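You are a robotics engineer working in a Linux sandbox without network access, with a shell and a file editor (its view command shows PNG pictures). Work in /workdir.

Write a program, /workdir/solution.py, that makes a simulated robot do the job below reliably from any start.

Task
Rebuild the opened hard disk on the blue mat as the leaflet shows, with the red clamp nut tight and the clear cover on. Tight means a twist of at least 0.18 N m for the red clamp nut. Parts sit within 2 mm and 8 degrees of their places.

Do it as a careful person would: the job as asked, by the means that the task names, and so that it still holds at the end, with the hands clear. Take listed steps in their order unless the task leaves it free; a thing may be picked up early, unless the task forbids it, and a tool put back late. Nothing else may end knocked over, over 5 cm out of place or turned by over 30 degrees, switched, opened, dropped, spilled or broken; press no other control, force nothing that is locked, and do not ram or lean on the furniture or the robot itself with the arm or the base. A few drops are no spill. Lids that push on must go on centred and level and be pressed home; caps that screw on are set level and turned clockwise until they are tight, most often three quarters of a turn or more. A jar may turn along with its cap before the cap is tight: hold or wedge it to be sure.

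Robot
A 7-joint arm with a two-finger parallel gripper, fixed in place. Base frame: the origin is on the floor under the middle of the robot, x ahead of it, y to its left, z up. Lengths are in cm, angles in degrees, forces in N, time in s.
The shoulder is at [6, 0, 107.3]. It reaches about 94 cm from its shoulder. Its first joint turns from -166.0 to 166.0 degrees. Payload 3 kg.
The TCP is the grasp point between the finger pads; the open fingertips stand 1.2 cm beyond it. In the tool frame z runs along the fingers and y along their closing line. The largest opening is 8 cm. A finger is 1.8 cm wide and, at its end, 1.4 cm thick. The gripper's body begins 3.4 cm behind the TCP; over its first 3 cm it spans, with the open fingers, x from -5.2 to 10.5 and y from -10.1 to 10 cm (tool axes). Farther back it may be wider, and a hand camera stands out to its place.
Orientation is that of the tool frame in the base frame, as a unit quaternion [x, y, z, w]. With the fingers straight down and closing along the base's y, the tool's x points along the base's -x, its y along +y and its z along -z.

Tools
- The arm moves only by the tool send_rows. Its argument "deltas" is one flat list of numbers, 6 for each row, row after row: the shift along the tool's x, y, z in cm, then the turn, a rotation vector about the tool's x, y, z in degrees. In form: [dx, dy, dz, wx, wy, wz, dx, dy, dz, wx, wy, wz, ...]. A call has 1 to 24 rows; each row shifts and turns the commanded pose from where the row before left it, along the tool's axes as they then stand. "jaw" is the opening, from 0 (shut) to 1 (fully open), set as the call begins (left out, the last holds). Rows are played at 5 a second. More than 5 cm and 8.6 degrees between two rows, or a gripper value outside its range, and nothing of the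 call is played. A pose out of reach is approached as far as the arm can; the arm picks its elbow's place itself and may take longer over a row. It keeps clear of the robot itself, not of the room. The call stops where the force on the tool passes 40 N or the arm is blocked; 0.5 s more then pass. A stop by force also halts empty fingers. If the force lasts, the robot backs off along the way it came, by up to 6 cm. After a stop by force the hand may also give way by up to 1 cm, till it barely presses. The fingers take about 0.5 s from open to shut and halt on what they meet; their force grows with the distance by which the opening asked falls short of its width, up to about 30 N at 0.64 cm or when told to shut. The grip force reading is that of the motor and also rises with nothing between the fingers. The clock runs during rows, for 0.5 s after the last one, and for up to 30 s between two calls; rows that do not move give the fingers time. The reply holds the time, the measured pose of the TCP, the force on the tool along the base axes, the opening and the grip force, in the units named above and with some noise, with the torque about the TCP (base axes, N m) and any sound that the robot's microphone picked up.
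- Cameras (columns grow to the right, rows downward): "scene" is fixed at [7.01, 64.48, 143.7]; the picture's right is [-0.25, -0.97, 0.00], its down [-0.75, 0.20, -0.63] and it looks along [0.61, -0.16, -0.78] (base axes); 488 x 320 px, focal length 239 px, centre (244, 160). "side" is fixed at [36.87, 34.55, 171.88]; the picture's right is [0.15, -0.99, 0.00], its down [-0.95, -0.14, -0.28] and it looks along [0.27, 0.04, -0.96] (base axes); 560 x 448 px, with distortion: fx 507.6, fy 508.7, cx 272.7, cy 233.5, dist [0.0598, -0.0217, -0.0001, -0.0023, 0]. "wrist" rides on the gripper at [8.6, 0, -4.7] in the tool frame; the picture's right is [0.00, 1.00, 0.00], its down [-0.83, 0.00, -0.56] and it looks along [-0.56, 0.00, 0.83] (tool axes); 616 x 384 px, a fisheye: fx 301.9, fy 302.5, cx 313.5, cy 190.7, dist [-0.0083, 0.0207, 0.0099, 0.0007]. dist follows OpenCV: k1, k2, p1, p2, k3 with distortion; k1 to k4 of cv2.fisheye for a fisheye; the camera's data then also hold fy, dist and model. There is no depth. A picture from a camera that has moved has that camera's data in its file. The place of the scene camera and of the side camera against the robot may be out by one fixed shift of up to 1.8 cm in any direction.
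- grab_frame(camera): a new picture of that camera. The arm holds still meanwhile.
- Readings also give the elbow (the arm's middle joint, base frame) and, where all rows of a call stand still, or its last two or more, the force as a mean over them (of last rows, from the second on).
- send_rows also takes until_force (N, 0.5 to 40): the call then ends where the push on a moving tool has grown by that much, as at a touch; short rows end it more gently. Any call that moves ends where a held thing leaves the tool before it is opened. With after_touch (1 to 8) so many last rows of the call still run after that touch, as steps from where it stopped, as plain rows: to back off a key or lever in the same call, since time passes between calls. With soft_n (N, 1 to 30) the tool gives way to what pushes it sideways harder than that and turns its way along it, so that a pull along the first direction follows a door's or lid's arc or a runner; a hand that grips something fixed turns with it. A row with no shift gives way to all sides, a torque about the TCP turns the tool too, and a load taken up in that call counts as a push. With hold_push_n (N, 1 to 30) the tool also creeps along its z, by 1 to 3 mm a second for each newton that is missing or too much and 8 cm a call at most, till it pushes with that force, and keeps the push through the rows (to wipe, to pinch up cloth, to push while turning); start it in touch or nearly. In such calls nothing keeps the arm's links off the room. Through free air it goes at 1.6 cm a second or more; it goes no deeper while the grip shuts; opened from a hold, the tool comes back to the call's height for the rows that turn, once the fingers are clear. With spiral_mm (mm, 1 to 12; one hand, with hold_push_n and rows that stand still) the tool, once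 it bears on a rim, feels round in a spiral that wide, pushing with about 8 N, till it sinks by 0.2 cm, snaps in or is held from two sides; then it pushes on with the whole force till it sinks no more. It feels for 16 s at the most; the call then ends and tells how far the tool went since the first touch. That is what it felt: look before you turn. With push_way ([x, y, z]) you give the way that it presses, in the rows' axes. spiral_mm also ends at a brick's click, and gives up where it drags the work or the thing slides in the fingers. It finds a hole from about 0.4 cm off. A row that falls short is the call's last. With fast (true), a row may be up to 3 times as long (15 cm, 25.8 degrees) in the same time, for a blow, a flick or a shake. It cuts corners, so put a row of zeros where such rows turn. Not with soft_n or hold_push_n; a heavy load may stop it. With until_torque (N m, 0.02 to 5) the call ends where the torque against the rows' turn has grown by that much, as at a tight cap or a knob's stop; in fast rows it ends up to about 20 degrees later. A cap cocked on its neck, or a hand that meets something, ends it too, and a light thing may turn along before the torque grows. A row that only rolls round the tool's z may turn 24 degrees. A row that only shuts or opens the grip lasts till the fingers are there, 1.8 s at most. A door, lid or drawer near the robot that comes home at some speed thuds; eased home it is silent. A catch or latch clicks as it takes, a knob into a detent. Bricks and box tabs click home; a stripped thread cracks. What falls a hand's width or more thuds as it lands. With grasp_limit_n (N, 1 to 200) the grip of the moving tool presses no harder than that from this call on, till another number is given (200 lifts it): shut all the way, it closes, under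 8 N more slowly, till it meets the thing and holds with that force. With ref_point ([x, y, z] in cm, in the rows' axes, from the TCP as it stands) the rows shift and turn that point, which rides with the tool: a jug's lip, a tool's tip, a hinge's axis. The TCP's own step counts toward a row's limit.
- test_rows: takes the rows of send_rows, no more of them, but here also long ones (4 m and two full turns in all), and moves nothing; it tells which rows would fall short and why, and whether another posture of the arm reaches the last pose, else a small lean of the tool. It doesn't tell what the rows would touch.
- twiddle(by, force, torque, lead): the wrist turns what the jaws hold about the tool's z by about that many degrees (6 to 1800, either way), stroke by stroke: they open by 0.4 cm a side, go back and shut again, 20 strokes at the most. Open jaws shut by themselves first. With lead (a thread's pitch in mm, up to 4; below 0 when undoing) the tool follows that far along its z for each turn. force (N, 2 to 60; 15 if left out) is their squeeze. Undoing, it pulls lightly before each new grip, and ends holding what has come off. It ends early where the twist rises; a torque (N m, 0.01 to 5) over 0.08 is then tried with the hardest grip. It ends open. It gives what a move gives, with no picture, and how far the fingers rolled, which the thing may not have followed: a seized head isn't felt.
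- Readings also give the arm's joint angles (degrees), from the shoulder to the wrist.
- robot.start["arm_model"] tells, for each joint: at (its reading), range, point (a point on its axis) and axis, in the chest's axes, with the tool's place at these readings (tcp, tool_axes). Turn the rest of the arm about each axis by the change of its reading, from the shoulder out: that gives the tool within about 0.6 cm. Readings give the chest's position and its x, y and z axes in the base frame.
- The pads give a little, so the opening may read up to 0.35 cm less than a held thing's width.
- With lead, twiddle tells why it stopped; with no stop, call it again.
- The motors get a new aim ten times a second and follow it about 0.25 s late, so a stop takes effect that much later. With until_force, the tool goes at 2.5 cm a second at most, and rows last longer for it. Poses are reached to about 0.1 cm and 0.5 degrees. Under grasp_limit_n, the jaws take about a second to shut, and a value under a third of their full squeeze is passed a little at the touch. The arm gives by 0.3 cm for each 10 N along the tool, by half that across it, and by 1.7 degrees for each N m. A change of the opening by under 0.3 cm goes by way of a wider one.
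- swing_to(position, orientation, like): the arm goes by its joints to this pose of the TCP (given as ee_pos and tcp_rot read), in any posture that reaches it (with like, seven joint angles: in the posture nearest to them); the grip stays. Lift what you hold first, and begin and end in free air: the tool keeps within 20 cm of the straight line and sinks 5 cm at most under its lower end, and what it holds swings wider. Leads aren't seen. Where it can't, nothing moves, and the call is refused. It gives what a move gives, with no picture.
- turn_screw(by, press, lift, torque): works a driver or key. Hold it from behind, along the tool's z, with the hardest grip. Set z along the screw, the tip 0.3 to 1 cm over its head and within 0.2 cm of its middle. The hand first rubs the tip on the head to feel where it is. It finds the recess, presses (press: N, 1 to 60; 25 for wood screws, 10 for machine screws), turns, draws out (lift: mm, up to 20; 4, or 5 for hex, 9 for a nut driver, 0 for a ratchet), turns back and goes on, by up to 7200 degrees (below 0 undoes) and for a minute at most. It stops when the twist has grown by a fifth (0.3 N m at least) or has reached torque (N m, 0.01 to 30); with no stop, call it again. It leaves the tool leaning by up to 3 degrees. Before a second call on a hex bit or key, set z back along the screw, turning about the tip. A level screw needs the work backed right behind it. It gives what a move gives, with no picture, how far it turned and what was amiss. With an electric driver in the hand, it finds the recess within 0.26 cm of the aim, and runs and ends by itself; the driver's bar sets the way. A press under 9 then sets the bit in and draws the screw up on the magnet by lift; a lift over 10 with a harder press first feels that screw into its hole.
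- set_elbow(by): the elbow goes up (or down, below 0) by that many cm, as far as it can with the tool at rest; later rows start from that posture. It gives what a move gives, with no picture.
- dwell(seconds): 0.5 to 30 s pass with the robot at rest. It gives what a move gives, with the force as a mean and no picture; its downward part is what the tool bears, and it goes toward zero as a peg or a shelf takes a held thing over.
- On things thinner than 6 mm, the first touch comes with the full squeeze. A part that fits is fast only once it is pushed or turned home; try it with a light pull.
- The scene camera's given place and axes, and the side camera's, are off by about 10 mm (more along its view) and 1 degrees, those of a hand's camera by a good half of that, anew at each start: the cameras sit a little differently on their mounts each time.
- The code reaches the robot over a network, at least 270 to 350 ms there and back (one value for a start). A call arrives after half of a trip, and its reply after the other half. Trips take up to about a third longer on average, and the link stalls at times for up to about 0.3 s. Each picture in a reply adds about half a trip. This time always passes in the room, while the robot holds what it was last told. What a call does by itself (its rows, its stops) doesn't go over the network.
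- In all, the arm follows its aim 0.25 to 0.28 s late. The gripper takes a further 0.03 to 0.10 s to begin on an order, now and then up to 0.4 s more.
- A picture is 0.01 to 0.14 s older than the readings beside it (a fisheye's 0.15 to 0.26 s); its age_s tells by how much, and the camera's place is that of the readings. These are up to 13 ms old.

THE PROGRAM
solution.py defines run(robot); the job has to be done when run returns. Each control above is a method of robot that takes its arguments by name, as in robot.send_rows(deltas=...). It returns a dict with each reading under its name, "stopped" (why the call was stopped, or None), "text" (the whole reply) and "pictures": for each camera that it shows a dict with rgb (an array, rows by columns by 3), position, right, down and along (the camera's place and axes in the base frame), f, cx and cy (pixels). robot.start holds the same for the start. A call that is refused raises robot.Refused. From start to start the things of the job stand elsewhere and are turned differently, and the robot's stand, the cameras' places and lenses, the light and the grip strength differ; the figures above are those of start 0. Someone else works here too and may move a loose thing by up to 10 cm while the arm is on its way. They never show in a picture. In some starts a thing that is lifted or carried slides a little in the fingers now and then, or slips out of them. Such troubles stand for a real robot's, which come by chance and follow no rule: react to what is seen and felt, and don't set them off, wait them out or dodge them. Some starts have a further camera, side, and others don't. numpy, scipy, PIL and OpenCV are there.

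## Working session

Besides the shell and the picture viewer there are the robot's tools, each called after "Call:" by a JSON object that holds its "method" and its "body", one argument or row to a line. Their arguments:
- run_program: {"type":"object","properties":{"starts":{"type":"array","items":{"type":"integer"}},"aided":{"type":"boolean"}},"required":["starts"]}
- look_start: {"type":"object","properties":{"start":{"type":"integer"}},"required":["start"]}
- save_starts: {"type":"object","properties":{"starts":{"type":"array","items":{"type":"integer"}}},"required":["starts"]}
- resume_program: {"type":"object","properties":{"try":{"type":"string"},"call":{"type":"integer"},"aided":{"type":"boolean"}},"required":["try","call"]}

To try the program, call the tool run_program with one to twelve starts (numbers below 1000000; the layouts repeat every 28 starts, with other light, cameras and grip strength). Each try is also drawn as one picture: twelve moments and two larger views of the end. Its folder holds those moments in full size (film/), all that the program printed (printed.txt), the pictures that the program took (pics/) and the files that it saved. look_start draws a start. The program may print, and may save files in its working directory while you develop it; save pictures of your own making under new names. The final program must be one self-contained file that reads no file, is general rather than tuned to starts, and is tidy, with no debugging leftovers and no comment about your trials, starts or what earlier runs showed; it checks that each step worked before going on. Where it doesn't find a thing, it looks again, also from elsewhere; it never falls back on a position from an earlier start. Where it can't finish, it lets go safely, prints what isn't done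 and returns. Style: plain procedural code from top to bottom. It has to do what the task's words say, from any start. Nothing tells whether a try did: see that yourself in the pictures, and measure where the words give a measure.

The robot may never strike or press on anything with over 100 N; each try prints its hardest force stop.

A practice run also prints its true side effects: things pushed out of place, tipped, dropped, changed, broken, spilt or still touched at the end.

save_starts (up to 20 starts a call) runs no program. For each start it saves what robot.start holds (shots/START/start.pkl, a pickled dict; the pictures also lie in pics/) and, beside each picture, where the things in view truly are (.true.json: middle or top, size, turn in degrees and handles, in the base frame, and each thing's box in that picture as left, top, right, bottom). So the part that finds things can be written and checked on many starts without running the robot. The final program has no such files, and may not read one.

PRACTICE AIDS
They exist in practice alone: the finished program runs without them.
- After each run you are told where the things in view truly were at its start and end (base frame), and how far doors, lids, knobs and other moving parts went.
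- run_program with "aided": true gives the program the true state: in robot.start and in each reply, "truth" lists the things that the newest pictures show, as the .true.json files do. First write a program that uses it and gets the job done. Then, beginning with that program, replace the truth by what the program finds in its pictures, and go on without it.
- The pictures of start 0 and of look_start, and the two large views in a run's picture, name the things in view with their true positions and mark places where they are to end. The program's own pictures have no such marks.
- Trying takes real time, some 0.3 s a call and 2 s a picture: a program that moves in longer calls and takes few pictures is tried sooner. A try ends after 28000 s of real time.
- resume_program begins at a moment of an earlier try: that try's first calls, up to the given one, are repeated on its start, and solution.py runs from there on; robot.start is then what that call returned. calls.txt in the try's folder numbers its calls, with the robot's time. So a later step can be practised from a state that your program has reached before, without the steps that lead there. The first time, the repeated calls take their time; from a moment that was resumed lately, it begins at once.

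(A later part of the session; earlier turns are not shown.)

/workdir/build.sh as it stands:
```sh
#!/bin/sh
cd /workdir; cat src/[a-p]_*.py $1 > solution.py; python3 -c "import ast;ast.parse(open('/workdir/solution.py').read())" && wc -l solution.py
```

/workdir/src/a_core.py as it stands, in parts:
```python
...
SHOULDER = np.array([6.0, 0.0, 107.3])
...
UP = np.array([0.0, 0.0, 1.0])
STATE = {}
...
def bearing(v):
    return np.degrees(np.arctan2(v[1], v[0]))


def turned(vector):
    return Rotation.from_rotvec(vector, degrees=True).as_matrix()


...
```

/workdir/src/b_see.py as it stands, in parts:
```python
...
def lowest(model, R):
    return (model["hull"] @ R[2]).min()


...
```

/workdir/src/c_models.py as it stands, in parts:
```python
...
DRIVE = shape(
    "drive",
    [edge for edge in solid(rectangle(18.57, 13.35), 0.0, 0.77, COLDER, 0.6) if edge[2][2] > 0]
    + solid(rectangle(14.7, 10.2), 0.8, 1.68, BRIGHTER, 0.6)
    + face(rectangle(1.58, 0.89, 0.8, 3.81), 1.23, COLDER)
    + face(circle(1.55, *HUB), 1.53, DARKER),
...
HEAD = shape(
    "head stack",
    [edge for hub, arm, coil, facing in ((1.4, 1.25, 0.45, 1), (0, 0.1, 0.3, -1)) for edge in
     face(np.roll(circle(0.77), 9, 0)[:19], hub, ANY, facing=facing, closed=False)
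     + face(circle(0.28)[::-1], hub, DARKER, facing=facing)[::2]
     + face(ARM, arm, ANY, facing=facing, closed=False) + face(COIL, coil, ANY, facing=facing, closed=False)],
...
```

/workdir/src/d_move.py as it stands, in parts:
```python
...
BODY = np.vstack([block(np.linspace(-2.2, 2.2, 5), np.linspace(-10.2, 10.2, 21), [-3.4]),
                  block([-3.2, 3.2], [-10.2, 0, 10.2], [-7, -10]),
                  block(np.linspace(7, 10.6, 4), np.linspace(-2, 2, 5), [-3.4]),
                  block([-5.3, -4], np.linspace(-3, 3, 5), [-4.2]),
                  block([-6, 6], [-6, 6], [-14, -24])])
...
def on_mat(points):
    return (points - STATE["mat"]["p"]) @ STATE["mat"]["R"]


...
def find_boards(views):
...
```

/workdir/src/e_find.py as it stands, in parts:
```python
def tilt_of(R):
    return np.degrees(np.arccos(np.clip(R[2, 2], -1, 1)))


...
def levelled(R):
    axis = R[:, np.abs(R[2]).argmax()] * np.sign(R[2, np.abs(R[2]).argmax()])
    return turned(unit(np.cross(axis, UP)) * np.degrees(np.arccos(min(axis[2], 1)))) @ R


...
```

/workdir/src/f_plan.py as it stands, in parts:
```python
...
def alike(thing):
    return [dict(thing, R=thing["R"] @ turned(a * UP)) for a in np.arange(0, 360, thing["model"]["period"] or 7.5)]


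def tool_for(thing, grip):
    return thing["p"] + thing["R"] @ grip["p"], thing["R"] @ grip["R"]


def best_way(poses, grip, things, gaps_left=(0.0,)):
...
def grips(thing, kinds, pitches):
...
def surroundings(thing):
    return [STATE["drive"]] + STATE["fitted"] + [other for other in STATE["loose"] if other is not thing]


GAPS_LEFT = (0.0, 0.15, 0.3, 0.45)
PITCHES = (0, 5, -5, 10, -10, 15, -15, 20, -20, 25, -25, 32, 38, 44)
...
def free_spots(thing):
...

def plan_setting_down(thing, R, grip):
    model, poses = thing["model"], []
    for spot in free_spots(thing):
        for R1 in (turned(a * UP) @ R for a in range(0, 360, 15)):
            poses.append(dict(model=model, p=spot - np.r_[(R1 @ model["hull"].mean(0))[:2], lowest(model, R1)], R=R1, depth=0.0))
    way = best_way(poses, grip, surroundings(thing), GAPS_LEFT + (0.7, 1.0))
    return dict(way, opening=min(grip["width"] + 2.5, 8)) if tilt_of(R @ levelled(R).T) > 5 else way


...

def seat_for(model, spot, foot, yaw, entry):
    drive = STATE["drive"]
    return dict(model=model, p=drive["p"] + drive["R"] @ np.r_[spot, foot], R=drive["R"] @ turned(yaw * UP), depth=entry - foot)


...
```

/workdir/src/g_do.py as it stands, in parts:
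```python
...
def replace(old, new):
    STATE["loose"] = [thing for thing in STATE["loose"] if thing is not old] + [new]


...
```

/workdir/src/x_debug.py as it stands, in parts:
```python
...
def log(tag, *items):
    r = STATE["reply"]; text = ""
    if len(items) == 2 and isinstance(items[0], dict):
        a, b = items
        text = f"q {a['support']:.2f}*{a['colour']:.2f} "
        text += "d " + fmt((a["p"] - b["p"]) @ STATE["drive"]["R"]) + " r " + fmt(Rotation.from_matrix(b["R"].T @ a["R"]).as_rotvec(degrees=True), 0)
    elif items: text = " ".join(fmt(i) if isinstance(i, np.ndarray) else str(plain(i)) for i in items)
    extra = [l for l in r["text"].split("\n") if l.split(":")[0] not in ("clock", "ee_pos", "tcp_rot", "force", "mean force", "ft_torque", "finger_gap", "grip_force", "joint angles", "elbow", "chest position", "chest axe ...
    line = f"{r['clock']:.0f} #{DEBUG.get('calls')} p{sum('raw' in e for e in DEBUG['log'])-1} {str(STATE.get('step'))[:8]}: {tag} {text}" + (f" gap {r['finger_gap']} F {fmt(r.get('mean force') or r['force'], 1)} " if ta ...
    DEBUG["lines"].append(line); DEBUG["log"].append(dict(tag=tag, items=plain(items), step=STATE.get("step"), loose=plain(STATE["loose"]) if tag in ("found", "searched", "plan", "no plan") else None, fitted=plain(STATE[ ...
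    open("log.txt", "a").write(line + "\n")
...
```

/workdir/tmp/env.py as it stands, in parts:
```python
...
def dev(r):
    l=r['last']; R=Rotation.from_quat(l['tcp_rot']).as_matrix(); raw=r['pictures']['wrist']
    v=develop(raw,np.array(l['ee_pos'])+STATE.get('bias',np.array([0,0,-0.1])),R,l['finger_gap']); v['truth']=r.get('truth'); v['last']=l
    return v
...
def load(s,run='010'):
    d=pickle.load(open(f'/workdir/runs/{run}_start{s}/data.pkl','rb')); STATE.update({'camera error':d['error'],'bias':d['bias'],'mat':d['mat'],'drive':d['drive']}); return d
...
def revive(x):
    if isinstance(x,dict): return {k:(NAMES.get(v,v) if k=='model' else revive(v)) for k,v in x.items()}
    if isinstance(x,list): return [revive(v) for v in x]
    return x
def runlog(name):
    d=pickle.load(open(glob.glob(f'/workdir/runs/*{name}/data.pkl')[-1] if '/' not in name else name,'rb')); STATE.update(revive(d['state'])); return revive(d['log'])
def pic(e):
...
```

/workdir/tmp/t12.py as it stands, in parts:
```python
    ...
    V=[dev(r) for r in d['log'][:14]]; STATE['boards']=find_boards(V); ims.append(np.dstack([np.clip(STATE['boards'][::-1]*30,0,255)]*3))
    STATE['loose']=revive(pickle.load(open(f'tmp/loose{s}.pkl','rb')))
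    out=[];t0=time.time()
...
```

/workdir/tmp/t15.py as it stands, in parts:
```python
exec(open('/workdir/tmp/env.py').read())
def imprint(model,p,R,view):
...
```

```bash
cd /workdir; python3 - <<'E'
s=open('src/f_plan.py').read()
a=s.index('def plan_setting_down'); b=s.index('def seat_for')
s=s[:a]+'''def resting_poses(model, R, spots):
    return [dict(model=model, p=spot - np.r_[(R1 @ model["hull"].mean(0))[:2], lowest(model, R1)], R=R1, depth=0.0)
            for spot in spots for R1 in (turned(a * UP) @ R for a in range(0, 360, 15))]


def handlings(thing, tumble):
    model, rest, options = thing["model"], levelled(thing["R"]), []
    for grip in grips(thing, model["grips"] + model["spare"], PITCHES):
        for angle in np.outer((1, -1), model["tumbles"]).ravel() if tumble else [0]:
            R = turned(angle * rest @ grip["R"][:, 1]) @ rest
            drop = lowest(model, R) + 0.4 - ((grip["p"] + BODY @ grip["R"].T) @ R[2]).min()
            if drop < 1 and R[2, 2] > rest[2, 2] + 0.3 * tumble - 0.01:
                options.append((grip["cost"] / (1 + 2 * tumble) + 6 * max(drop, 0) - abs(angle) / 4, grip, R))
    return sorted(options, key=lambda option: option[0])


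def plan_moving(thing, tumble):
    model, things, spots, best = thing["model"], surroundings(thing), free_spots(thing), dict(cost=np.inf)
    poses = resting_poses(model, levelled(thing["R"]), spots)
    if not tumble and tilt_of(thing["R"]) > 45:
        later = handlings(thing, True)[:40]
        poses = [pose for pose in poses if any(best_way(alike(pose), grip, things)["cost"] < 1.5 for _, grip, _ in later)] or poses
    for cost, grip, R in handlings(thing, tumble):
        pick = best_way(alike(thing), grip, things) if cost + 1 < best["cost"] else None
        if pick and cost + pick["cost"] + 1 < best["cost"]:
            place = best_way(resting_poses(model, R, spots) if tumble else poses, grip, things, GAPS_LEFT + (0.7, 1.0))
            cost += pick["cost"] + place["cost"] - 6 * place.get("left", 0) * tumble
            if cost < best["cost"]:
                best = dict(cost=cost, grip=grip, pick=pick, place=dict(place, opening=min(grip["width"] + 2.5, 8)) if tumble else place)
    return best if best["cost"] < np.inf else None


'''+s[b:]
open('src/f_plan.py','w').write(s)
E
cat > tmp/t16.py <<'E'
exec(open('/workdir/tmp/env.py').read())
for s in (69,):
    d=load(s); mat=d['mat']; mat['p']=mat['p']-0.08*UP; STATE['fitted']=[]; STATE['failed']=[]; STATE['drive']=dict(d['drive'],model=DRIVE,p=d['drive']['p']-0.08*UP)
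    V=[dev(r) for r in d['log'][:14]]; STATE['boards']=find_boards(V)
    STATE['loose']=revive(pickle.load(open(f'tmp/loose{s}.pkl','rb')))
    t=[t for t in STATE['loose'] if t['model'] is HEAD][0]; t0=time.time()
    pl=plan_moving(t,False); t2=pl['place']['pose']; replace(t,t2); print(on_mat(t2['p']),bearing(t2['R'][:,0])-bearing(t2['p']-SHOULDER),pl['grip']['width'],time.time()-t0)
    pl=plan_moving(t2,True); g=pl['grip']
    print(pl['cost'],g['p'],g['R'][:,2],pl['pick']['cost'],pl['place']['cost'],pl['place']['left'],tilt_of(pl['place']['pose']['R']),tool_for(pl['place']['pose'],g))
E
python3 tmp/t16.py; ./build.sh src/x_debug.py
```

```text
[-14.46  -8.76   1.4 ] -225.51933363830221 7.25 4.66474461555481
-23.05863251643376 [ 0.88 -0.29 -0.51] [-0.4   0.13  0.91] 0.316336557707177 1.3543150155716757 0.15 73.99999999005206 (array([37.07, 35.49, 79.97]), array([[ 0.12,  0.63,  0.77],
       [ 0.1 , -0.78,  0.62],
       [ 0.99,  0.  , -0.16]]))
1148 solution.py
```

Call:
{"method": "run_program", "body": {
  "starts": [113,114,97,107,98,105,93,118],
  "aided": true
}}

```text
start 113: the program crashed; ended at 60 s after 28 calls; force stops 0; side effects: none; picture: runs/015_start113/film.png
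truly, at the start (base frame, cm): platter middle [46.2, 64.1, 77.3], turned -47.0 degrees; spacer ring middle [46.4, 47.3, 77.2], turned -54.0 degrees; platter middle [39.2, 57.6, 77.3], turned -47.0 degrees; spacer ring middle [41.6, 43.8, 77.2], turned -54.0 degrees; platter middle [32.3, 51.2, 77.3], turned -47.0 degrees; orange head ramp middle [58.0, 10.7, 75.9], turned 113.0 degrees; silver magnet yoke middle [59.1, 21.1, 77.1], turned -49.0 degrees; head stack middle [53.7, 25.9, 75.9], turned -137.0 degrees; blue magnet yoke middle [61.8, 18.0, 76.9], turned -49.0 degrees; white air filter middle [81.1, 34.6, 76.0], turned -171.0 degrees; clear service cover middle [72.9, 26.7, 77.3], turned 122.0 degrees; red clamp nut middle [36.9, 40.3, 77.4], turned -54.0 degrees; ring board middle [41.6, 43.8, 76.2], turned -54.0 degrees; parts board middle [62.9, 16.7, 76.4], turned -49.0 degrees
truly, at the end (base frame, cm): platter middle [46.2, 64.1, 77.3], turned -47.0 degrees; spacer ring middle [46.4, 47.3, 77.2], turned -54.0 degrees; platter middle [39.2, 57.6, 77.3], turned -47.0 degrees; spacer ring middle [41.6, 43.8, 77.2], turned -54.0 degrees; platter middle [32.3, 51.2, 77.3], turned -47.0 degrees; orange head ramp middle [58.0, 10.7, 75.9], turned 113.0 degrees; silver magnet yoke middle [59.1, 21.1, 77.1], turned -49.0 degrees; head stack middle [53.7, 25.9, 75.9], turned -137.0 degrees; blue magnet yoke middle [61.8, 18.0, 76.9], turned -49.0 degrees; white air filter middle [81.1, 34.6, 76.0], turned -171.0 degrees; clear service cover middle [72.9, 26.7, 77.3], turned 122.0 degrees; red clamp nut middle [36.9, 40.3, 77.4], turned -54.0 degrees; ring board middle [41.6, 43.8, 76.2], turned -54.0 degrees; parts board middle [62.9, 16.7, 76.4], turned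 -49.0 degrees; leaflet middle [83.6, 57.0, 88.3], turned -45.0 degrees; platter board middle [39.2, 57.6, 76.4], turned -47.0 degrees
real 126 clock 59.7
Traceback (most recent call last):
  File "solution.py", line 1145, in run
    try: _run(Spy(robot))
         ~~~~^^^^^^^^^^^^
  File "solution.py", line 1090, in run
    spot_parts(views)
    ~~~~~~~~~~^^^^^^^
  File "solution.py", line 709, in spot_parts
    guesses = search(model, space, orientations(model, thorough), mat["p"][2] + np.array([-0.1, 3.7]), model["count"] + 3)
                                   ~~~~~~~~~~~~^^^^^^^^^^^^^^^^^
  File "solution.py", line 697, in orientations
    slopes = leans([18] * (2 < model["radius"] < 5), 4)
                   ~~~~~^~~~~~~~~~~~~~~~~~~~~~~~~~~
TypeError: can't multiply sequence by non-int of type 'numpy.bool'

start 114: the program crashed; ended at 55 s after 28 calls; force stops 0; side effects: none; picture: runs/015_start114/film.png
truly, at the start (base frame, cm): platter middle [43.7, 54.7, 77.3], turned -45.0 degrees; spacer ring middle [49.8, 44.1, 77.2], turned -57.0 degrees; platter middle [37.0, 48.0, 77.3], turned -45.0 degrees; spacer ring middle [44.9, 40.9, 77.2], turned -57.0 degrees; platter middle [30.3, 41.3, 77.3], turned -45.0 degrees; orange head ramp middle [65.8, 25.3, 75.9], turned 23.0 degrees; silver magnet yoke middle [57.3, 17.5, 77.1], turned -44.0 degrees; head stack middle [54.8, 9.4, 75.9], turned 140.0 degrees; blue magnet yoke middle [60.3, 14.6, 76.9], turned -44.0 degrees; white air filter middle [58.8, 47.7, 76.0], turned -80.0 degrees; clear service cover middle [78.3, 16.2, 77.3], turned 147.0 degrees; red clamp nut middle [40.0, 37.7, 77.4], turned -57.0 degrees; platter board middle [37.0, 48.0, 76.4], turned -45.0 degrees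; ring board middle [44.9, 40.9, 76.2], turned -57.0 degrees; purple cache battery middle [19.4, 53.4, 77.3], turned -57.0 degrees; orange boot stick middle [27.1, 62.6, 78.2], turned -45.0 degrees
truly, at the end (base frame, cm): platter middle [43.7, 54.7, 77.3], turned -45.0 degrees; spacer ring middle [49.8, 44.1, 77.2], turned -57.0 degrees; platter middle [37.0, 48.0, 77.3], turned -45.0 degrees; spacer ring middle [44.9, 40.9, 77.2], turned -57.0 degrees; platter middle [30.3, 41.3, 77.3], turned -45.0 degrees; orange head ramp middle [65.8, 25.3, 75.9], turned 23.0 degrees; silver magnet yoke middle [57.3, 17.5, 77.1], turned -44.0 degrees; head stack middle [54.8, 9.4, 75.9], turned 140.0 degrees; blue magnet yoke middle [60.3, 14.6, 76.9], turned -44.0 degrees; white air filter middle [58.8, 47.7, 76.0], turned -80.0 degrees; clear service cover middle [78.3, 16.2, 77.3], turned 147.0 degrees; red clamp nut middle [40.0, 37.7, 77.4], turned -57.0 degrees; parts board middle [61.5, 13.5, 76.4], turned -44.0 degrees; ring board middle [44.9, 40.9, 76.2], turned -57.0 degrees; leaflet middle [84.5, 50.2, 88.3], turned -51.0 degrees; platter board middle [37.0, 48.0, 76.4], turned -45.0 degrees
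real 124 clock 54.5
Traceback (most recent call last):
  File "solution.py", line 1145, in run
    try: _run(Spy(robot))
         ~~~~^^^^^^^^^^^^
  File "solution.py", line 1090, in run
    spot_parts(views)
    ~~~~~~~~~~^^^^^^^
  File "solution.py", line 709, in spot_parts
    guesses = search(model, space, orientations(model, thorough), mat["p"][2] + np.array([-0.1, 3.7]), model["count"] + 3)
                                   ~~~~~~~~~~~~^^^^^^^^^^^^^^^^^
  File "solution.py", line 697, in orientations
    slopes = leans([18] * (2 < model["radius"] < 5), 4)
                   ~~~~~^~~~~~~~~~~~~~~~~~~~~~~~~~~
TypeError: can't multiply sequence by non-int of type 'numpy.bool'

start 97: the program crashed; ended at 57 s after 28 calls; force stops 0; side effects: none; picture: runs/015_start97/film.png
truly, at the start (base frame, cm): platter middle [43.7, 62.7, 77.3], turned -45.0 degrees; spacer ring middle [56.0, 58.3, 77.2], turned -41.0 degrees; platter middle [36.9, 56.0, 77.3], turned -45.0 degrees; spacer ring middle [52.2, 53.8, 77.2], turned -41.0 degrees; platter middle [30.2, 49.4, 77.3], turned -45.0 degrees; orange head ramp middle [51.2, 17.3, 75.9], turned 154.0 degrees; silver magnet yoke middle [56.0, 26.6, 77.1], turned -53.0 degrees; head stack middle [67.2, 35.0, 75.9], turned 51.0 degrees; blue magnet yoke middle [58.5, 23.2, 76.9], turned -53.0 degrees; white air filter middle [45.6, 34.8, 76.0], turned -109.0 degrees; clear service cover middle [79.8, 24.4, 77.3], turned 103.0 degrees; red clamp nut middle [48.3, 49.4, 77.4], turned -41.0 degrees; parts board middle [59.5, 21.9, 76.4], turned -53.0 degrees; ring board middle [52.2, 53.8, 76.2], turned -41.0 degrees; platter board middle [36.9, 56.0, 76.4], turned -45.0 degrees
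truly, at the end (base frame, cm): platter middle [43.7, 62.7, 77.3], turned -45.0 degrees; spacer ring middle [56.0, 58.3, 77.2], turned -41.0 degrees; platter middle [36.9, 56.0, 77.3], turned -45.0 degrees; spacer ring middle [52.2, 53.8, 77.2], turned -41.0 degrees; platter middle [30.2, 49.4, 77.3], turned -45.0 degrees; orange head ramp middle [51.2, 17.3, 75.9], turned 154.0 degrees; silver magnet yoke middle [56.0, 26.6, 77.1], turned -53.0 degrees; head stack middle [67.2, 35.0, 75.9], turned 51.0 degrees; blue magnet yoke middle [58.5, 23.2, 76.9], turned -53.0 degrees; white air filter middle [45.6, 34.8, 76.0], turned -109.0 degrees; clear service cover middle [79.8, 24.4, 77.3], turned 103.0 degrees; red clamp nut middle [48.3, 49.4, 77.4], turned -41.0 degrees; parts board middle [59.5, 21.9, 76.4], turned -53.0 degrees; ring board middle [52.2, 53.8, 76.2], turned -41.0 degrees; leaflet middle [79.4, 60.7, 88.3], turned -46.0 degrees; platter board middle [36.9, 56.0, 76.4], turned -45.0 degrees
real 128 clock 55.8
Traceback (most recent call last):
  File "solution.py", line 1145, in run
    try: _run(Spy(robot))
         ~~~~^^^^^^^^^^^^
  File "solution.py", line 1090, in run
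    spot_parts(views)
    ~~~~~~~~~~^^^^^^^
  File "solution.py", line 709, in spot_parts
    guesses = search(model, space, orientations(model, thorough), mat["p"][2] + np.array([-0.1, 3.7]), model["count"] + 3)
                                   ~~~~~~~~~~~~^^^^^^^^^^^^^^^^^
  File "solution.py", line 697, in orientations
    slopes = leans([18] * (2 < model["radius"] < 5), 4)
                   ~~~~~^~~~~~~~~~~~~~~~~~~~~~~~~~~
TypeError: can't multiply sequence by non-int of type 'numpy.bool'

start 107: the program crashed; ended at 53 s after 28 calls; force stops 0; side effects: none; picture: runs/015_start107/film.png
truly, at the start (base frame, cm): platter middle [53.0, 57.5, 77.3], turned -43.0 degrees; spacer ring middle [59.0, 50.5, 77.2], turned -45.0 degrees; platter middle [46.6, 50.6, 77.3], turned -43.0 degrees; spacer ring middle [54.8, 46.3, 77.2], turned -45.0 degrees; platter middle [40.2, 43.6, 77.3], turned -43.0 degrees; orange head ramp middle [60.0, 31.4, 75.9], turned 105.0 degrees; silver magnet yoke middle [69.2, 17.6, 77.1], turned -17.0 degrees; head stack middle [68.1, 34.5, 77.1], turned 118.0 degrees; blue magnet yoke middle [73.2, 16.4, 76.9], turned -17.0 degrees; white air filter middle [63.7, 48.4, 76.0], turned 45.0 degrees; clear service cover middle [85.7, 28.8, 77.3], turned -49.0 degrees; red clamp nut middle [50.6, 42.2, 77.4], turned -45.0 degrees
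truly, at the end (base frame, cm): platter middle [53.0, 57.5, 77.3], turned -43.0 degrees; spacer ring middle [59.0, 50.5, 77.2], turned -45.0 degrees; platter middle [46.6, 50.6, 77.3], turned -43.0 degrees; spacer ring middle [54.8, 46.3, 77.2], turned -45.0 degrees; platter middle [40.2, 43.6, 77.3], turned -43.0 degrees; orange head ramp middle [60.0, 31.4, 75.9], turned 105.0 degrees; silver magnet yoke middle [69.2, 17.6, 77.1], turned -17.0 degrees; head stack middle [68.1, 34.5, 77.1], turned 118.0 degrees; blue magnet yoke middle [73.2, 16.4, 76.9], turned -17.0 degrees; white air filter middle [63.7, 48.4, 76.0], turned 45.0 degrees; clear service cover middle [85.7, 28.8, 77.3], turned -49.0 degrees; red clamp nut middle [50.6, 42.2, 77.4], turned -45.0 degrees; ring board middle [54.8, 46.3, 76.2], turned -45.0 degrees; platter board middle [46.6, 50.6, 76.4], turned -43.0 degrees; parts board middle [74.8, 16.0, 76.4], turned -17.0 degrees; leaflet middle [92.0, 56.1, 88.3], turned -43.0 degrees
real 127 clock 52.1
Traceback (most recent call last):
  File "solution.py", line 1145, in run
    try: _run(Spy(robot))
         ~~~~^^^^^^^^^^^^
  File "solution.py", line 1090, in run
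    spot_parts(views)
    ~~~~~~~~~~^^^^^^^
  File "solution.py", line 709, in spot_parts
    guesses = search(model, space, orientations(model, thorough), mat["p"][2] + np.array([-0.1, 3.7]), model["count"] + 3)
                                   ~~~~~~~~~~~~^^^^^^^^^^^^^^^^^
  File "solution.py", line 697, in orientations
    slopes = leans([18] * (2 < model["radius"] < 5), 4)
                   ~~~~~^~~~~~~~~~~~~~~~~~~~~~~~~~~
TypeError: can't multiply sequence by non-int of type 'numpy.bool'

start 98: the program crashed; ended at 57 s after 28 calls; force stops 0; side effects: none; picture: runs/015_start98/film.png
truly, at the start (base frame, cm): platter middle [53.5, 64.4, 77.3], turned -48.0 degrees; spacer ring middle [51.6, 46.2, 77.2], turned -14.0 degrees; platter middle [46.4, 58.1, 77.3], turned -48.0 degrees; spacer ring middle [50.1, 40.5, 77.2], turned -14.0 degrees; platter middle [39.4, 51.8, 77.3], turned -48.0 degrees; orange head ramp middle [58.9, 19.5, 75.9], turned 146.0 degrees; silver magnet yoke middle [67.0, 21.4, 77.1], turned -45.0 degrees; head stack middle [68.9, 45.8, 77.1], turned 60.0 degrees; blue magnet yoke middle [69.9, 18.5, 76.9], turned -45.0 degrees; white air filter middle [38.7, 34.3, 76.0], turned -127.0 degrees; clear service cover middle [83.7, 30.1, 77.3], turned 134.0 degrees; red clamp nut middle [48.6, 34.8, 77.4], turned -14.0 degrees
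truly, at the end (base frame, cm): platter middle [53.5, 64.4, 77.3], turned -48.0 degrees; spacer ring middle [51.6, 46.2, 77.2], turned -14.0 degrees; platter middle [46.4, 58.1, 77.3], turned -48.0 degrees; spacer ring middle [50.1, 40.5, 77.2], turned -14.0 degrees; platter middle [39.4, 51.8, 77.3], turned -48.0 degrees; orange head ramp middle [58.9, 19.5, 75.9], turned 146.0 degrees; silver magnet yoke middle [67.0, 21.4, 77.1], turned -45.0 degrees; head stack middle [68.9, 45.8, 77.1], turned 60.0 degrees; blue magnet yoke middle [69.9, 18.5, 76.9], turned -45.0 degrees; white air filter middle [38.7, 34.3, 76.0], turned -127.0 degrees; clear service cover middle [83.7, 30.1, 77.3], turned 134.0 degrees; red clamp nut middle [48.6, 34.8, 77.4], turned -14.0 degrees; ring board middle [50.1, 40.5, 76.2], turned -14.0 degrees; platter board middle [46.4, 58.1, 76.4], turned -48.0 degrees; leaflet middle [91.1, 60.3, 88.3], turned -47.0 degrees; parts board middle [71.1, 17.3, 76.4], turned -45.0 degrees
real 124 clock 56.3
Traceback (most recent call last):
  File "solution.py", line 1145, in run
    try: _run(Spy(robot))
         ~~~~^^^^^^^^^^^^
  File "solution.py", line 1090, in run
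    spot_parts(views)
    ~~~~~~~~~~^^^^^^^
  File "solution.py", line 709, in spot_parts
    guesses = search(model, space, orientations(model, thorough), mat["p"][2] + np.array([-0.1, 3.7]), model["count"] + 3)
                                   ~~~~~~~~~~~~^^^^^^^^^^^^^^^^^
  File "solution.py", line 697, in orientations
    slopes = leans([18] * (2 < model["radius"] < 5), 4)
                   ~~~~~^~~~~~~~~~~~~~~~~~~~~~~~~~~
TypeError: can't multiply sequence by non-int of type 'numpy.bool'

start 105: the program crashed; ended at 51 s after 28 calls; force stops 0; side effects: none; picture: runs/015_start105/film.png
truly, at the start (base frame, cm): platter middle [33.0, 71.9, 77.3], turned -48.0 degrees; spacer ring middle [34.5, 61.4, 77.2], turned -42.0 degrees; platter middle [26.0, 65.4, 77.3], turned -48.0 degrees; spacer ring middle [30.6, 57.0, 77.2], turned -42.0 degrees; platter middle [19.0, 59.0, 77.3], turned -48.0 degrees; orange head ramp middle [43.8, 64.4, 75.9], turned 152.0 degrees; silver magnet yoke middle [51.7, 37.0, 77.1], turned -34.0 degrees; head stack middle [58.2, 51.2, 75.9], turned 108.0 degrees; blue magnet yoke middle [55.2, 34.6, 76.9], turned -34.0 degrees; white air filter middle [38.7, 67.1, 76.0], turned -29.0 degrees; clear service cover middle [33.6, 39.1, 77.3], turned 144.0 degrees; red clamp nut middle [26.6, 52.6, 77.4], turned -42.0 degrees; purple cache battery middle [5.3, 67.5, 77.3], turned -57.0 degrees; black fan middle [-0.4, 73.2, 78.2], turned -35.0 degrees
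truly, at the end (base frame, cm): platter middle [33.0, 71.9, 77.3], turned -48.0 degrees; spacer ring middle [34.5, 61.4, 77.2], turned -42.0 degrees; platter middle [26.0, 65.4, 77.3], turned -48.0 degrees; spacer ring middle [30.6, 57.0, 77.2], turned -42.0 degrees; platter middle [19.0, 59.0, 77.3], turned -48.0 degrees; orange head ramp middle [43.8, 64.4, 75.9], turned 152.0 degrees; silver magnet yoke middle [51.7, 37.0, 77.1], turned -34.0 degrees; head stack middle [58.2, 51.2, 75.9], turned 108.0 degrees; blue magnet yoke middle [55.2, 34.6, 76.9], turned -34.0 degrees; white air filter middle [38.7, 67.1, 76.0], turned -29.0 degrees; clear service cover middle [33.6, 39.1, 77.3], turned 144.0 degrees; red clamp nut middle [26.6, 52.6, 77.4], turned -42.0 degrees; ring board middle [30.6, 57.0, 76.2], turned -42.0 degrees; platter board middle [26.0, 65.4, 76.4], turned -48.0 degrees; parts board middle [56.5, 33.7, 76.4], turned -34.0 degrees; leaflet middle [64.8, 72.9, 88.3], turned -47.0 degrees
real 115 clock 50.2
Traceback (most recent call last):
  File "solution.py", line 1145, in run
    try: _run(Spy(robot))
         ~~~~^^^^^^^^^^^^
  File "solution.py", line 1090, in run
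    spot_parts(views)
    ~~~~~~~~~~^^^^^^^
  File "solution.py", line 709, in spot_parts
    guesses = search(model, space, orientations(model, thorough), mat["p"][2] + np.array([-0.1, 3.7]), model["count"] + 3)
                                   ~~~~~~~~~~~~^^^^^^^^^^^^^^^^^
  File "solution.py", line 697, in orientations
    slopes = leans([18] * (2 < model["radius"] < 5), 4)
                   ~~~~~^~~~~~~~~~~~~~~~~~~~~~~~~~~
TypeError: can't multiply sequence by non-int of type 'numpy.bool'

start 93: the program crashed; ended at 60 s after 29 calls; force stops 0; side effects: none; picture: runs/015_start93/film.png
truly, at the start (base frame, cm): platter middle [17.3, 64.5, 77.3], turned 0.0 degrees; spacer ring middle [27.5, 56.6, 77.2], turned 7.0 degrees; platter middle [17.3, 55.0, 77.3], turned 0.0 degrees; spacer ring middle [28.2, 50.7, 77.2], turned 7.0 degrees; platter middle [17.3, 45.5, 77.3], turned 0.0 degrees; orange head ramp middle [37.5, 44.0, 75.9], turned -17.0 degrees; silver magnet yoke middle [51.0, 44.8, 77.1], turned 9.0 degrees; head stack middle [56.6, 38.3, 76.0], turned -52.0 degrees; blue magnet yoke middle [55.1, 45.5, 76.9], turned 9.0 degrees; white air filter middle [30.2, 74.1, 76.0], turned -75.0 degrees; clear service cover middle [63.4, 64.5, 77.3], turned -160.0 degrees; red clamp nut middle [28.9, 44.9, 77.4], turned 7.0 degrees; ring board middle [28.2, 50.7, 76.2], turned 7.0 degrees; platter board middle [17.3, 55.0, 76.4], turned 0.0 degrees; purple cache battery middle [1.0, 46.5, 77.3], turned -12.0 degrees; orange boot stick middle [-0.1, 58.4, 78.2], turned 0.0 degrees
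truly, at the end (base frame, cm): platter middle [17.3, 64.5, 77.3], turned 0.0 degrees; spacer ring middle [27.5, 56.6, 77.2], turned 7.0 degrees; platter middle [17.3, 55.0, 77.3], turned 0.0 degrees; spacer ring middle [28.2, 50.7, 77.2], turned 7.0 degrees; platter middle [17.3, 45.5, 77.3], turned 0.0 degrees; orange head ramp middle [37.5, 44.0, 75.9], turned -17.0 degrees; silver magnet yoke middle [51.0, 44.8, 77.1], turned 9.0 degrees; head stack middle [56.6, 38.3, 76.0], turned -52.0 degrees; blue magnet yoke middle [55.1, 45.5, 76.9], turned 9.0 degrees; white air filter middle [30.2, 74.1, 76.0], turned -75.0 degrees; clear service cover middle [63.4, 64.5, 77.3], turned -160.0 degrees; red clamp nut middle [28.9, 44.9, 77.4], turned 7.0 degrees; ring board middle [28.2, 50.7, 76.2], turned 7.0 degrees; leaflet middle [36.6, 89.3, 88.3], turned 3.0 degrees; parts board middle [56.7, 45.7, 76.4], turned 9.0 degrees; platter board middle [17.3, 55.0, 76.4], turned 0.0 degrees
real 129 clock 59.1
Traceback (most recent call last):
  File "solution.py", line 1145, in run
    try: _run(Spy(robot))
         ~~~~^^^^^^^^^^^^
  File "solution.py", line 1090, in run
    spot_parts(views)
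    ~~~~~~~~~~^^^^^^^
  File "solution.py", line 709, in spot_parts
    guesses = search(model, space, orientations(model, thorough), mat["p"][2] + np.array([-0.1, 3.7]), model["count"] + 3)
                                   ~~~~~~~~~~~~^^^^^^^^^^^^^^^^^
  File "solution.py", line 697, in orientations
    slopes = leans([18] * (2 < model["radius"] < 5), 4)
                   ~~~~~^~~~~~~~~~~~~~~~~~~~~~~~~~~
TypeError: can't multiply sequence by non-int of type 'numpy.bool'

start 118: the program crashed; ended at 56 s after 28 calls; force stops 0; side effects: none; picture: runs/015_start118/film.png
truly, at the start (base frame, cm): platter middle [44.9, 55.8, 77.3], turned -44.0 degrees; spacer ring middle [44.7, 43.1, 77.2], turned -32.0 degrees; platter middle [38.2, 49.1, 77.3], turned -44.0 degrees; spacer ring middle [41.5, 38.1, 77.2], turned -32.0 degrees; platter middle [31.6, 42.3, 77.3], turned -44.0 degrees; orange head ramp middle [42.0, 15.5, 75.7], turned -45.0 degrees; silver magnet yoke middle [57.4, 15.7, 77.1], turned -35.0 degrees; head stack middle [67.5, 16.2, 75.9], turned 130.0 degrees; blue magnet yoke middle [60.8, 13.3, 76.9], turned -35.0 degrees; white air filter middle [67.2, -1.2, 76.0], turned -114.0 degrees; clear service cover middle [75.8, 23.5, 77.3], turned 116.0 degrees; red clamp nut middle [38.4, 33.1, 77.4], turned -32.0 degrees; ring board middle [41.5, 38.1, 76.2], turned -32.0 degrees; platter board middle [38.2, 49.1, 76.4], turned -44.0 degrees; parts board middle [62.1, 12.4, 76.4], turned -35.0 degrees; purple cache battery middle [19.4, 53.4, 77.3], turned -57.0 degrees
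truly, at the end (base frame, cm): platter middle [44.9, 55.8, 77.3], turned -44.0 degrees; spacer ring middle [44.7, 43.1, 77.2], turned -32.0 degrees; platter middle [38.2, 49.1, 77.3], turned -44.0 degrees; spacer ring middle [41.5, 38.1, 77.2], turned -32.0 degrees; platter middle [31.6, 42.3, 77.3], turned -44.0 degrees; orange head ramp middle [42.0, 15.5, 75.7], turned -45.0 degrees; silver magnet yoke middle [57.4, 15.7, 77.1], turned -35.0 degrees; head stack middle [67.5, 16.2, 75.9], turned 130.0 degrees; blue magnet yoke middle [60.8, 13.3, 76.9], turned -35.0 degrees; white air filter middle [67.2, -1.2, 76.0], turned -114.0 degrees; clear service cover middle [75.8, 23.5, 77.3], turned 116.0 degrees; red clamp nut middle [38.4, 33.1, 77.4], turned -32.0 degrees; parts board middle [62.1, 12.4, 76.4], turned -35.0 degrees; ring board middle [41.5, 38.1, 76.2], turned -32.0 degrees; leaflet middle [83.3, 51.4, 88.3], turned -40.0 degrees; platter board middle [38.2, 49.1, 76.4], turned -44.0 degrees
real 125 clock 55.7
Traceback (most recent call last):
  File "solution.py", line 1145, in run
    try: _run(Spy(robot))
         ~~~~^^^^^^^^^^^^
  File "solution.py", line 1090, in run
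    spot_parts(views)
    ~~~~~~~~~~^^^^^^^
  File "solution.py", line 709, in spot_parts
    guesses = search(model, space, orientations(model, thorough), mat["p"][2] + np.array([-0.1, 3.7]), model["count"] + 3)
                                   ~~~~~~~~~~~~^^^^^^^^^^^^^^^^^
  File "solution.py", line 697, in orientations
    slopes = leans([18] * (2 < model["radius"] < 5), 4)
                   ~~~~~^~~~~~~~~~~~~~~~~~~~~~~~~~~
TypeError: can't multiply sequence by non-int of type 'numpy.bool'
```

```bash
cd /workdir; sed -i 's/slopes = leans(\[18\] \* (2 < model\["radius"\] < 5), 4)/slopes = leans([18] if 2 < model["radius"] < 5 else [], 4)/' src/e_find.py; ./build.sh src/x_debug.py
cat > tmp/smoke.py <<'E'
import pickle,sys,glob,os,numpy as np,cv2,resource
from scipy.spatial.transform import Rotation
name=sys.argv[1]; G={}; exec(open('/workdir/solution.py').read(),G)
d=pickle.load(open(glob.glob(f'/workdir/runs/*{name}/data.pkl')[-1],'rb')); P=[e for e in d['log'] if 'raw' in e]
st=pickle.load(open(f'/workdir/shots/{int(name.split("start")[1])%28}/start.pkl','rb'))
os.makedirs('/tmp/smoke',exist_ok=True); os.chdir('/tmp/smoke'); open('log.txt','w')
class Robot:
    class Refused(Exception): pass
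    def __init__(s): s.start=st; s.p=np.array(st['ee_pos'],float); s.R=Rotation.from_quat(st['tcp_rot']).as_matrix(); s.gap=8.0; s.t=0; s.i=0
    def reply(s,**k): s.t+=1; return dict(dict(ee_pos=list(s.p),tcp_rot=list(Rotation.from_matrix(s.R).as_quat()),finger_gap=s.gap,force=[0,0,0],ft_torque=[0,0,0],clock=s.t,stopped=None,text=''),**k)
    def send_rows(s,deltas,jaw=None,**k):
        D=np.reshape(deltas,(-1,6)); assert 1<=len(D)<=24 and np.isfinite(D).all() and np.linalg.norm(D[:,:3],axis=1).max()<=5 and np.linalg.norm(D[:,3:],axis=1).max()<=8.6,D
        for r in D: s.p=s.p+s.R@r[:3]; s.R=s.R@Rotation.from_rotvec(r[3:],degrees=True).as_matrix()
        if jaw is not None: assert 0<=jaw<=1; s.gap=8*jaw if jaw else P[s.i]['last']['finger_gap']
        return s.reply()
    def twiddle(s,**k): return s.reply(text='stopped: the twist at the wrist rose to the torque asked for')
    def grab_frame(s,camera):
        e=P[min(s.i,len(P)-1)]; s.i+=1; raw=dict(e['raw']); raw['rgb']=cv2.imdecode(raw['rgb'],1)
        if s.i>len(P)+int(sys.argv[2]): raise SystemExit('out of pictures')
        return s.reply(pictures=dict(wrist=raw),truth=e['truth'])
G['run'](Robot()); print('MB',resource.getrusage(0).ru_maxrss//1024)
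E
ls shots | head -3; timeout 550 python3 tmp/smoke.py 011_start84 10; cut -c1-150 /tmp/smoke/log.txt | sed -n '1,12p;40,62p'
```

```text
1148 solution.py
0
1
10
Not done: silver yoke, head stack, blue yoke, white filter, clear cover
real 203 clock 233
MB 849
27 #28 p13 None: found 12 
33 #34 p16 orange r: inspected q 0.91*1.00 d [-0.01 0.02 0.02] r [0 0 2] 
33 #34 p16 orange r: plan orang fit 2.9(2.0 0.6 0.3) w1.0 L0.00 lean 0/0 tilt 0 
35 #36 p17 orange r: hover q 0.92*1.00 d [-0.00 0.01 -0.00] r [-0 0 -0] 
39 #40 p18 orange r: gripped TRUE [-0.01 -0.10 -0.08] tilt 0 gap 0.97 F [0.0 0.0 0.0] 
42 #43 p19 orange r: carried still 0.12 slid 0.82 n 31 [0.05 -0.02 0.24] [-0.01 0.33 -0.11] TRUE [0.09 -0.10 0.22] tilt -0 gap 0.97 F [0.0 0.0 0.0] 
45 #45 p19 orange r: lowered [0.00 0.00 0.00] gap 0.97 F [0.0 0.0 0.0] 
50 #51 p21 orange r: seated q 0.89*1.00 d [0.00 0.02 0.02] r [-0 -0 1] 
56 #57 p24 platter: inspected q 0.90*0.99 d [-0.00 -0.02 0.03] r [-0 -0 0] 
56 #57 p24 platter: plan platt fit 2.7(0.0 0.0 2.7) w6.5 L0.30 lean 0/0 tilt 0 
58 #59 p25 platter: hover q 0.84*0.89 d [0.01 0.02 0.00] r [-0 -0 -0] 
62 #63 p26 platter: gripped TRUE [0.01 -0.12 -0.08] tilt -0 gap 6.33 F [0.0 0.0 0.0] 
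154 #155 p58 platter: gripped TRUE [0.03 -0.07 -0.08] tilt 0 gap 6.34 F [0.0 0.0 0.0] 
157 #158 p59 platter: carried still 0.25 slid 0.85 n 57 [-0.15 0.04 0.28] [0.02 -0.26 0.00] TRUE [-0.20 -0.05 0.19] tilt -0 gap 6.34 F [0.0 0.0 0.0] 
160 #160 p59 platter: lowered [0.00 0.00 0.00] gap 6.34 F [0.0 0.0 0.0] 
165 #166 p61 platter: seated q 0.75*0.99 d [0.01 0.03 0.00] r [0 0 -0] 
171 #172 p64 red clam: inspected q 0.91*1.00 d [-0.02 -0.01 0.01] r [0 0 0] 
171 #172 p64 red clam: plan red c fit 0.0(0.0 0.0 0.0) w3.0 L0.00 lean 0/0 tilt 0 
173 #174 p65 red clam: hover q 0.91*1.00 d [0.03 0.01 -0.00] r [0 0 -0] 
177 #178 p66 red clam: gripped TRUE [-0.05 -0.15 -0.05] tilt 1 gap 2.92 F [0.0 0.0 0.0] 
180 #181 p67 red clam: carried still 0.25 slid 0.77 n 41 [-0.09 0.03 0.16] [0.14 0.79 -0.00] TRUE [-0.20 -0.05 0.20] tilt 1 gap 2.92 F [0.0 0.0 0.0] 
183 #183 p67 red clam: lowered [0.00 0.00 0.00] gap 2.92 F [0.0 0.0 0.0] 
188 #189 p69 red clam: seated q 0.78*1.00 d [0.01 -0.01 -0.30] r [0 0 0] 
193 #193 p69 red clam: twiddle [0.00 0.00 0.04] stopped: the twist at the wrist rose to the torque asked for
197 #198 p71 red clam: seated q 0.00*0.00 d [0.00 0.00 0.00] r [0 -0 0] 
199 #200 p72 red clam: inspected q 0.49*0.89 d [0.72 -0.36 -0.02] r [0 -0 0] 
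199 #200 p72 red clam: plan red c fit 0.1(0.0 0.0 0.0) w3.0 L0.00 lean 0/0 tilt 0 
201 #202 p73 red clam: hover q 0.00*0.00 d [0.00 0.00 0.00] r [0 0 0] 
207 #208 p76 red clam: inspected q 0.60*0.86 d [-0.72 0.38 -0.28] r [-0 0 -0] 
213 #214 p79 silver y: inspected q 0.40*0.28 d [1.35 0.24 0.69] r [-9 -8 9] 
225 #226 p85 silver y: searched 11 
231 #232 p88 silver y: inspected q 0.80*0.72 d [-1.19 -0.44 -0.35] r [23 -0 0] 
231 #232 p88 silver y: no plan  
```

Call:
{"method": "run_program", "body": {
  "starts": [113,114,97,107],
  "aided": true
}}

```text
start 113: the program ran to its end; ended at 818 s after 377 calls; force stops 0; side effects: none; picture: runs/016_start113/film.png
truly, at the start (base frame, cm): platter middle [46.2, 64.1, 77.3], turned -47.0 degrees; spacer ring middle [46.4, 47.3, 77.2], turned -54.0 degrees; platter middle [39.2, 57.6, 77.3], turned -47.0 degrees; spacer ring middle [41.6, 43.8, 77.2], turned -54.0 degrees; platter middle [32.3, 51.2, 77.3], turned -47.0 degrees; orange head ramp middle [58.0, 10.7, 75.9], turned 113.0 degrees; silver magnet yoke middle [59.1, 21.1, 77.1], turned -49.0 degrees; head stack middle [53.7, 25.9, 75.9], turned -137.0 degrees; blue magnet yoke middle [61.8, 18.0, 76.9], turned -49.0 degrees; white air filter middle [81.1, 34.6, 76.0], turned -171.0 degrees; clear service cover middle [72.9, 26.7, 77.3], turned 122.0 degrees; red clamp nut middle [36.9, 40.3, 77.4], turned -54.0 degrees; ring board middle [41.6, 43.8, 76.2], turned -54.0 degrees; parts board middle [62.9, 16.7, 76.4], turned -49.0 degrees
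truly, at the end (base frame, cm): platter middle [55.8, 43.5, 77.8], turned -70.0 degrees; spacer ring middle [55.8, 43.5, 77.6], turned -69.0 degrees; platter middle [55.8, 43.5, 77.3], turned -54.0 degrees; spacer ring middle [55.8, 43.5, 77.0], turned -68.0 degrees; platter middle [55.8, 43.5, 76.8], turned -55.0 degrees; orange head ramp middle [53.9, 40.0, 77.0], turned -17.0 degrees; silver magnet yoke middle [60.5, 37.9, 76.8], turned -17.0 degrees; head stack middle [57.7, 38.8, 77.3], turned -19.0 degrees; blue magnet yoke middle [60.5, 37.9, 77.4], turned -17.0 degrees; white air filter middle [63.0, 40.7, 77.1], turned -45.0 degrees; clear service cover middle [57.7, 41.4, 79.0], turned 135.0 degrees; red clamp nut middle [55.8, 43.5, 78.3], turned -88.0 degrees; ring board middle [41.6, 43.8, 76.2], turned -54.0 degrees; platter board middle [39.2, 57.6, 76.4], turned -47.0 degrees; leaflet middle [83.6, 57.0, 88.3], turned -45.0 degrees; parts board middle [62.9, 16.7, 76.4], turned -49.0 degrees
real 1033 clock 817.6

start 114: the program ran to its end; ended at 745 s after 345 calls; force stops 0; side effects: none; picture: runs/016_start114/film.png
truly, at the start (base frame, cm): platter middle [43.7, 54.7, 77.3], turned -45.0 degrees; spacer ring middle [49.8, 44.1, 77.2], turned -57.0 degrees; platter middle [37.0, 48.0, 77.3], turned -45.0 degrees; spacer ring middle [44.9, 40.9, 77.2], turned -57.0 degrees; platter middle [30.3, 41.3, 77.3], turned -45.0 degrees; orange head ramp middle [65.8, 25.3, 75.9], turned 23.0 degrees; silver magnet yoke middle [57.3, 17.5, 77.1], turned -44.0 degrees; head stack middle [54.8, 9.4, 75.9], turned 140.0 degrees; blue magnet yoke middle [60.3, 14.6, 76.9], turned -44.0 degrees; white air filter middle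 [58.8, 47.7, 76.0], turned -80.0 degrees; clear service cover middle [78.3, 16.2, 77.3], turned 147.0 degrees; red clamp nut middle [40.0, 37.7, 77.4], turned -57.0 degrees; platter board middle [37.0, 48.0, 76.4], turned -45.0 degrees; ring board middle [44.9, 40.9, 76.2], turned -57.0 degrees; purple cache battery middle [19.4, 53.4, 77.3], turned -57.0 degrees; orange boot stick middle [27.1, 62.6, 78.2], turned -45.0 degrees
truly, at the end (base frame, cm): platter middle [55.8, 36.4, 77.8], turned -63.0 degrees; spacer ring middle [55.8, 36.4, 77.6], turned -65.0 degrees; platter middle [55.8, 36.4, 77.3], turned -52.0 degrees; spacer ring middle [55.8, 36.4, 77.0], turned -65.0 degrees; platter middle [55.8, 36.4, 76.8], turned -54.0 degrees; orange head ramp middle [53.9, 32.8, 77.0], turned -18.0 degrees; silver magnet yoke middle [60.5, 30.9, 76.8], turned -17.0 degrees; head stack middle [57.7, 31.7, 77.3], turned -17.0 degrees; blue magnet yoke middle [60.5, 30.8, 77.4], turned -17.0 degrees; white air filter middle [62.9, 33.7, 77.1], turned -44.0 degrees; clear service cover middle [57.6, 34.4, 79.0], turned 135.0 degrees; red clamp nut middle [55.8, 36.4, 78.3], turned -82.0 degrees; ring board middle [44.9, 40.9, 76.2], turned -57.0 degrees; parts board middle [61.5, 13.5, 76.4], turned -44.0 degrees; leaflet middle [84.5, 50.2, 88.3], turned -51.0 degrees; platter board middle [37.0, 48.0, 76.4], turned -45.0 degrees
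real 991 clock 744.7

start 97: the program ran to its end; ended at 867 s after 399 calls; force stops 0; side effects: none; picture: runs/016_start97/film.png
truly, at the start (base frame, cm): platter middle [43.7, 62.7, 77.3], turned -45.0 degrees; spacer ring middle [56.0, 58.3, 77.2], turned -41.0 degrees; platter middle [36.9, 56.0, 77.3], turned -45.0 degrees; spacer ring middle [52.2, 53.8, 77.2], turned -41.0 degrees; platter middle [30.2, 49.4, 77.3], turned -45.0 degrees; orange head ramp middle [51.2, 17.3, 75.9], turned 154.0 degrees; silver magnet yoke middle [56.0, 26.6, 77.1], turned -53.0 degrees; head stack middle [67.2, 35.0, 75.9], turned 51.0 degrees; blue magnet yoke middle [58.5, 23.2, 76.9], turned -53.0 degrees; white air filter middle [45.6, 34.8, 76.0], turned -109.0 degrees; clear service cover middle [79.8, 24.4, 77.3], turned 103.0 degrees; red clamp nut middle [48.3, 49.4, 77.4], turned -41.0 degrees; parts board middle [59.5, 21.9, 76.4], turned -53.0 degrees; ring board middle [52.2, 53.8, 76.2], turned -41.0 degrees; platter board middle [36.9, 56.0, 76.4], turned -45.0 degrees
truly, at the end (base frame, cm): platter middle [55.8, 43.5, 77.8], turned 170.0 degrees; spacer ring middle [55.8, 43.5, 77.6], turned 178.0 degrees; platter middle [55.8, 43.5, 77.3], turned -115.0 degrees; spacer ring middle [55.8, 43.5, 77.0], turned -62.0 degrees; platter middle [55.8, 43.5, 76.8], turned -63.0 degrees; orange head ramp middle [53.9, 40.0, 77.0], turned -17.0 degrees; silver magnet yoke middle [60.5, 37.9, 76.8], turned -17.0 degrees; head stack middle [36.2, 34.4, 75.9], turned -140.0 degrees; blue magnet yoke middle [58.5, 23.2, 76.9], turned -53.0 degrees; white air filter middle [45.6, 34.8, 76.0], turned -109.0 degrees; clear service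 cover middle [79.8, 24.4, 77.3], turned 103.0 degrees; red clamp nut middle [55.8, 43.5, 78.3], turned -110.0 degrees; platter board middle [36.9, 56.0, 76.4], turned -45.0 degrees; ring board middle [52.2, 53.8, 76.2], turned -41.0 degrees; parts board middle [59.5, 21.9, 76.4], turned -53.0 degrees; purple cache battery middle [19.4, 60.5, 77.3], turned -57.0 degrees
Not done: head stack, blue yoke, white filter, clear cover
real 1366 clock 867.1

start 107: the program ran to its end; ended at 948 s after 424 calls; force stops 0; side effects: none; picture: runs/016_start107/film.png
truly, at the start (base frame, cm): platter middle [53.0, 57.5, 77.3], turned -43.0 degrees; spacer ring middle [59.0, 50.5, 77.2], turned -45.0 degrees; platter middle [46.6, 50.6, 77.3], turned -43.0 degrees; spacer ring middle [54.8, 46.3, 77.2], turned -45.0 degrees; platter middle [40.2, 43.6, 77.3], turned -43.0 degrees; orange head ramp middle [60.0, 31.4, 75.9], turned 105.0 degrees; silver magnet yoke middle [69.2, 17.6, 77.1], turned -17.0 degrees; head stack middle [68.1, 34.5, 77.1], turned 118.0 degrees; blue magnet yoke middle [73.2, 16.4, 76.9], turned -17.0 degrees; white air filter middle [63.7, 48.4, 76.0], turned 45.0 degrees; clear service cover middle [85.7, 28.8, 77.3], turned -49.0 degrees; red clamp nut middle [50.6, 42.2, 77.4], turned -45.0 degrees
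truly, at the end (base frame, cm): platter middle [66.4, 40.0, 77.8], turned 110.0 degrees; spacer ring middle [66.4, 39.9, 77.6], turned 101.0 degrees; platter middle [66.4, 40.0, 77.3], turned -45.0 degrees; spacer ring middle [66.4, 40.0, 77.0], turned -61.0 degrees; platter middle [66.4, 39.9, 76.8], turned -43.0 degrees; orange head ramp middle [64.5, 36.4, 77.0], turned -17.0 degrees; silver magnet yoke middle [71.1, 34.4, 76.8], turned -17.0 degrees; head stack middle [68.3, 35.2, 77.3], turned -17.0 degrees; blue magnet yoke middle [71.1, 34.3, 77.4], turned -17.0 degrees; white air filter middle [73.5, 37.2, 77.1], turned -46.0 degrees; clear service cover middle [68.2, 37.8, 79.0], turned -45.0 degrees; red clamp nut middle [66.4, 40.0, 78.3], turned -122.0 degrees; ring board middle [54.8, 46.3, 76.2], turned -45.0 degrees; parts board middle [74.8, 16.0, 76.4], turned -17.0 degrees; platter board middle [46.6, 50.6, 76.4], turned -43.0 degrees
Not done: clear cover
real 1470 clock 948.2
```

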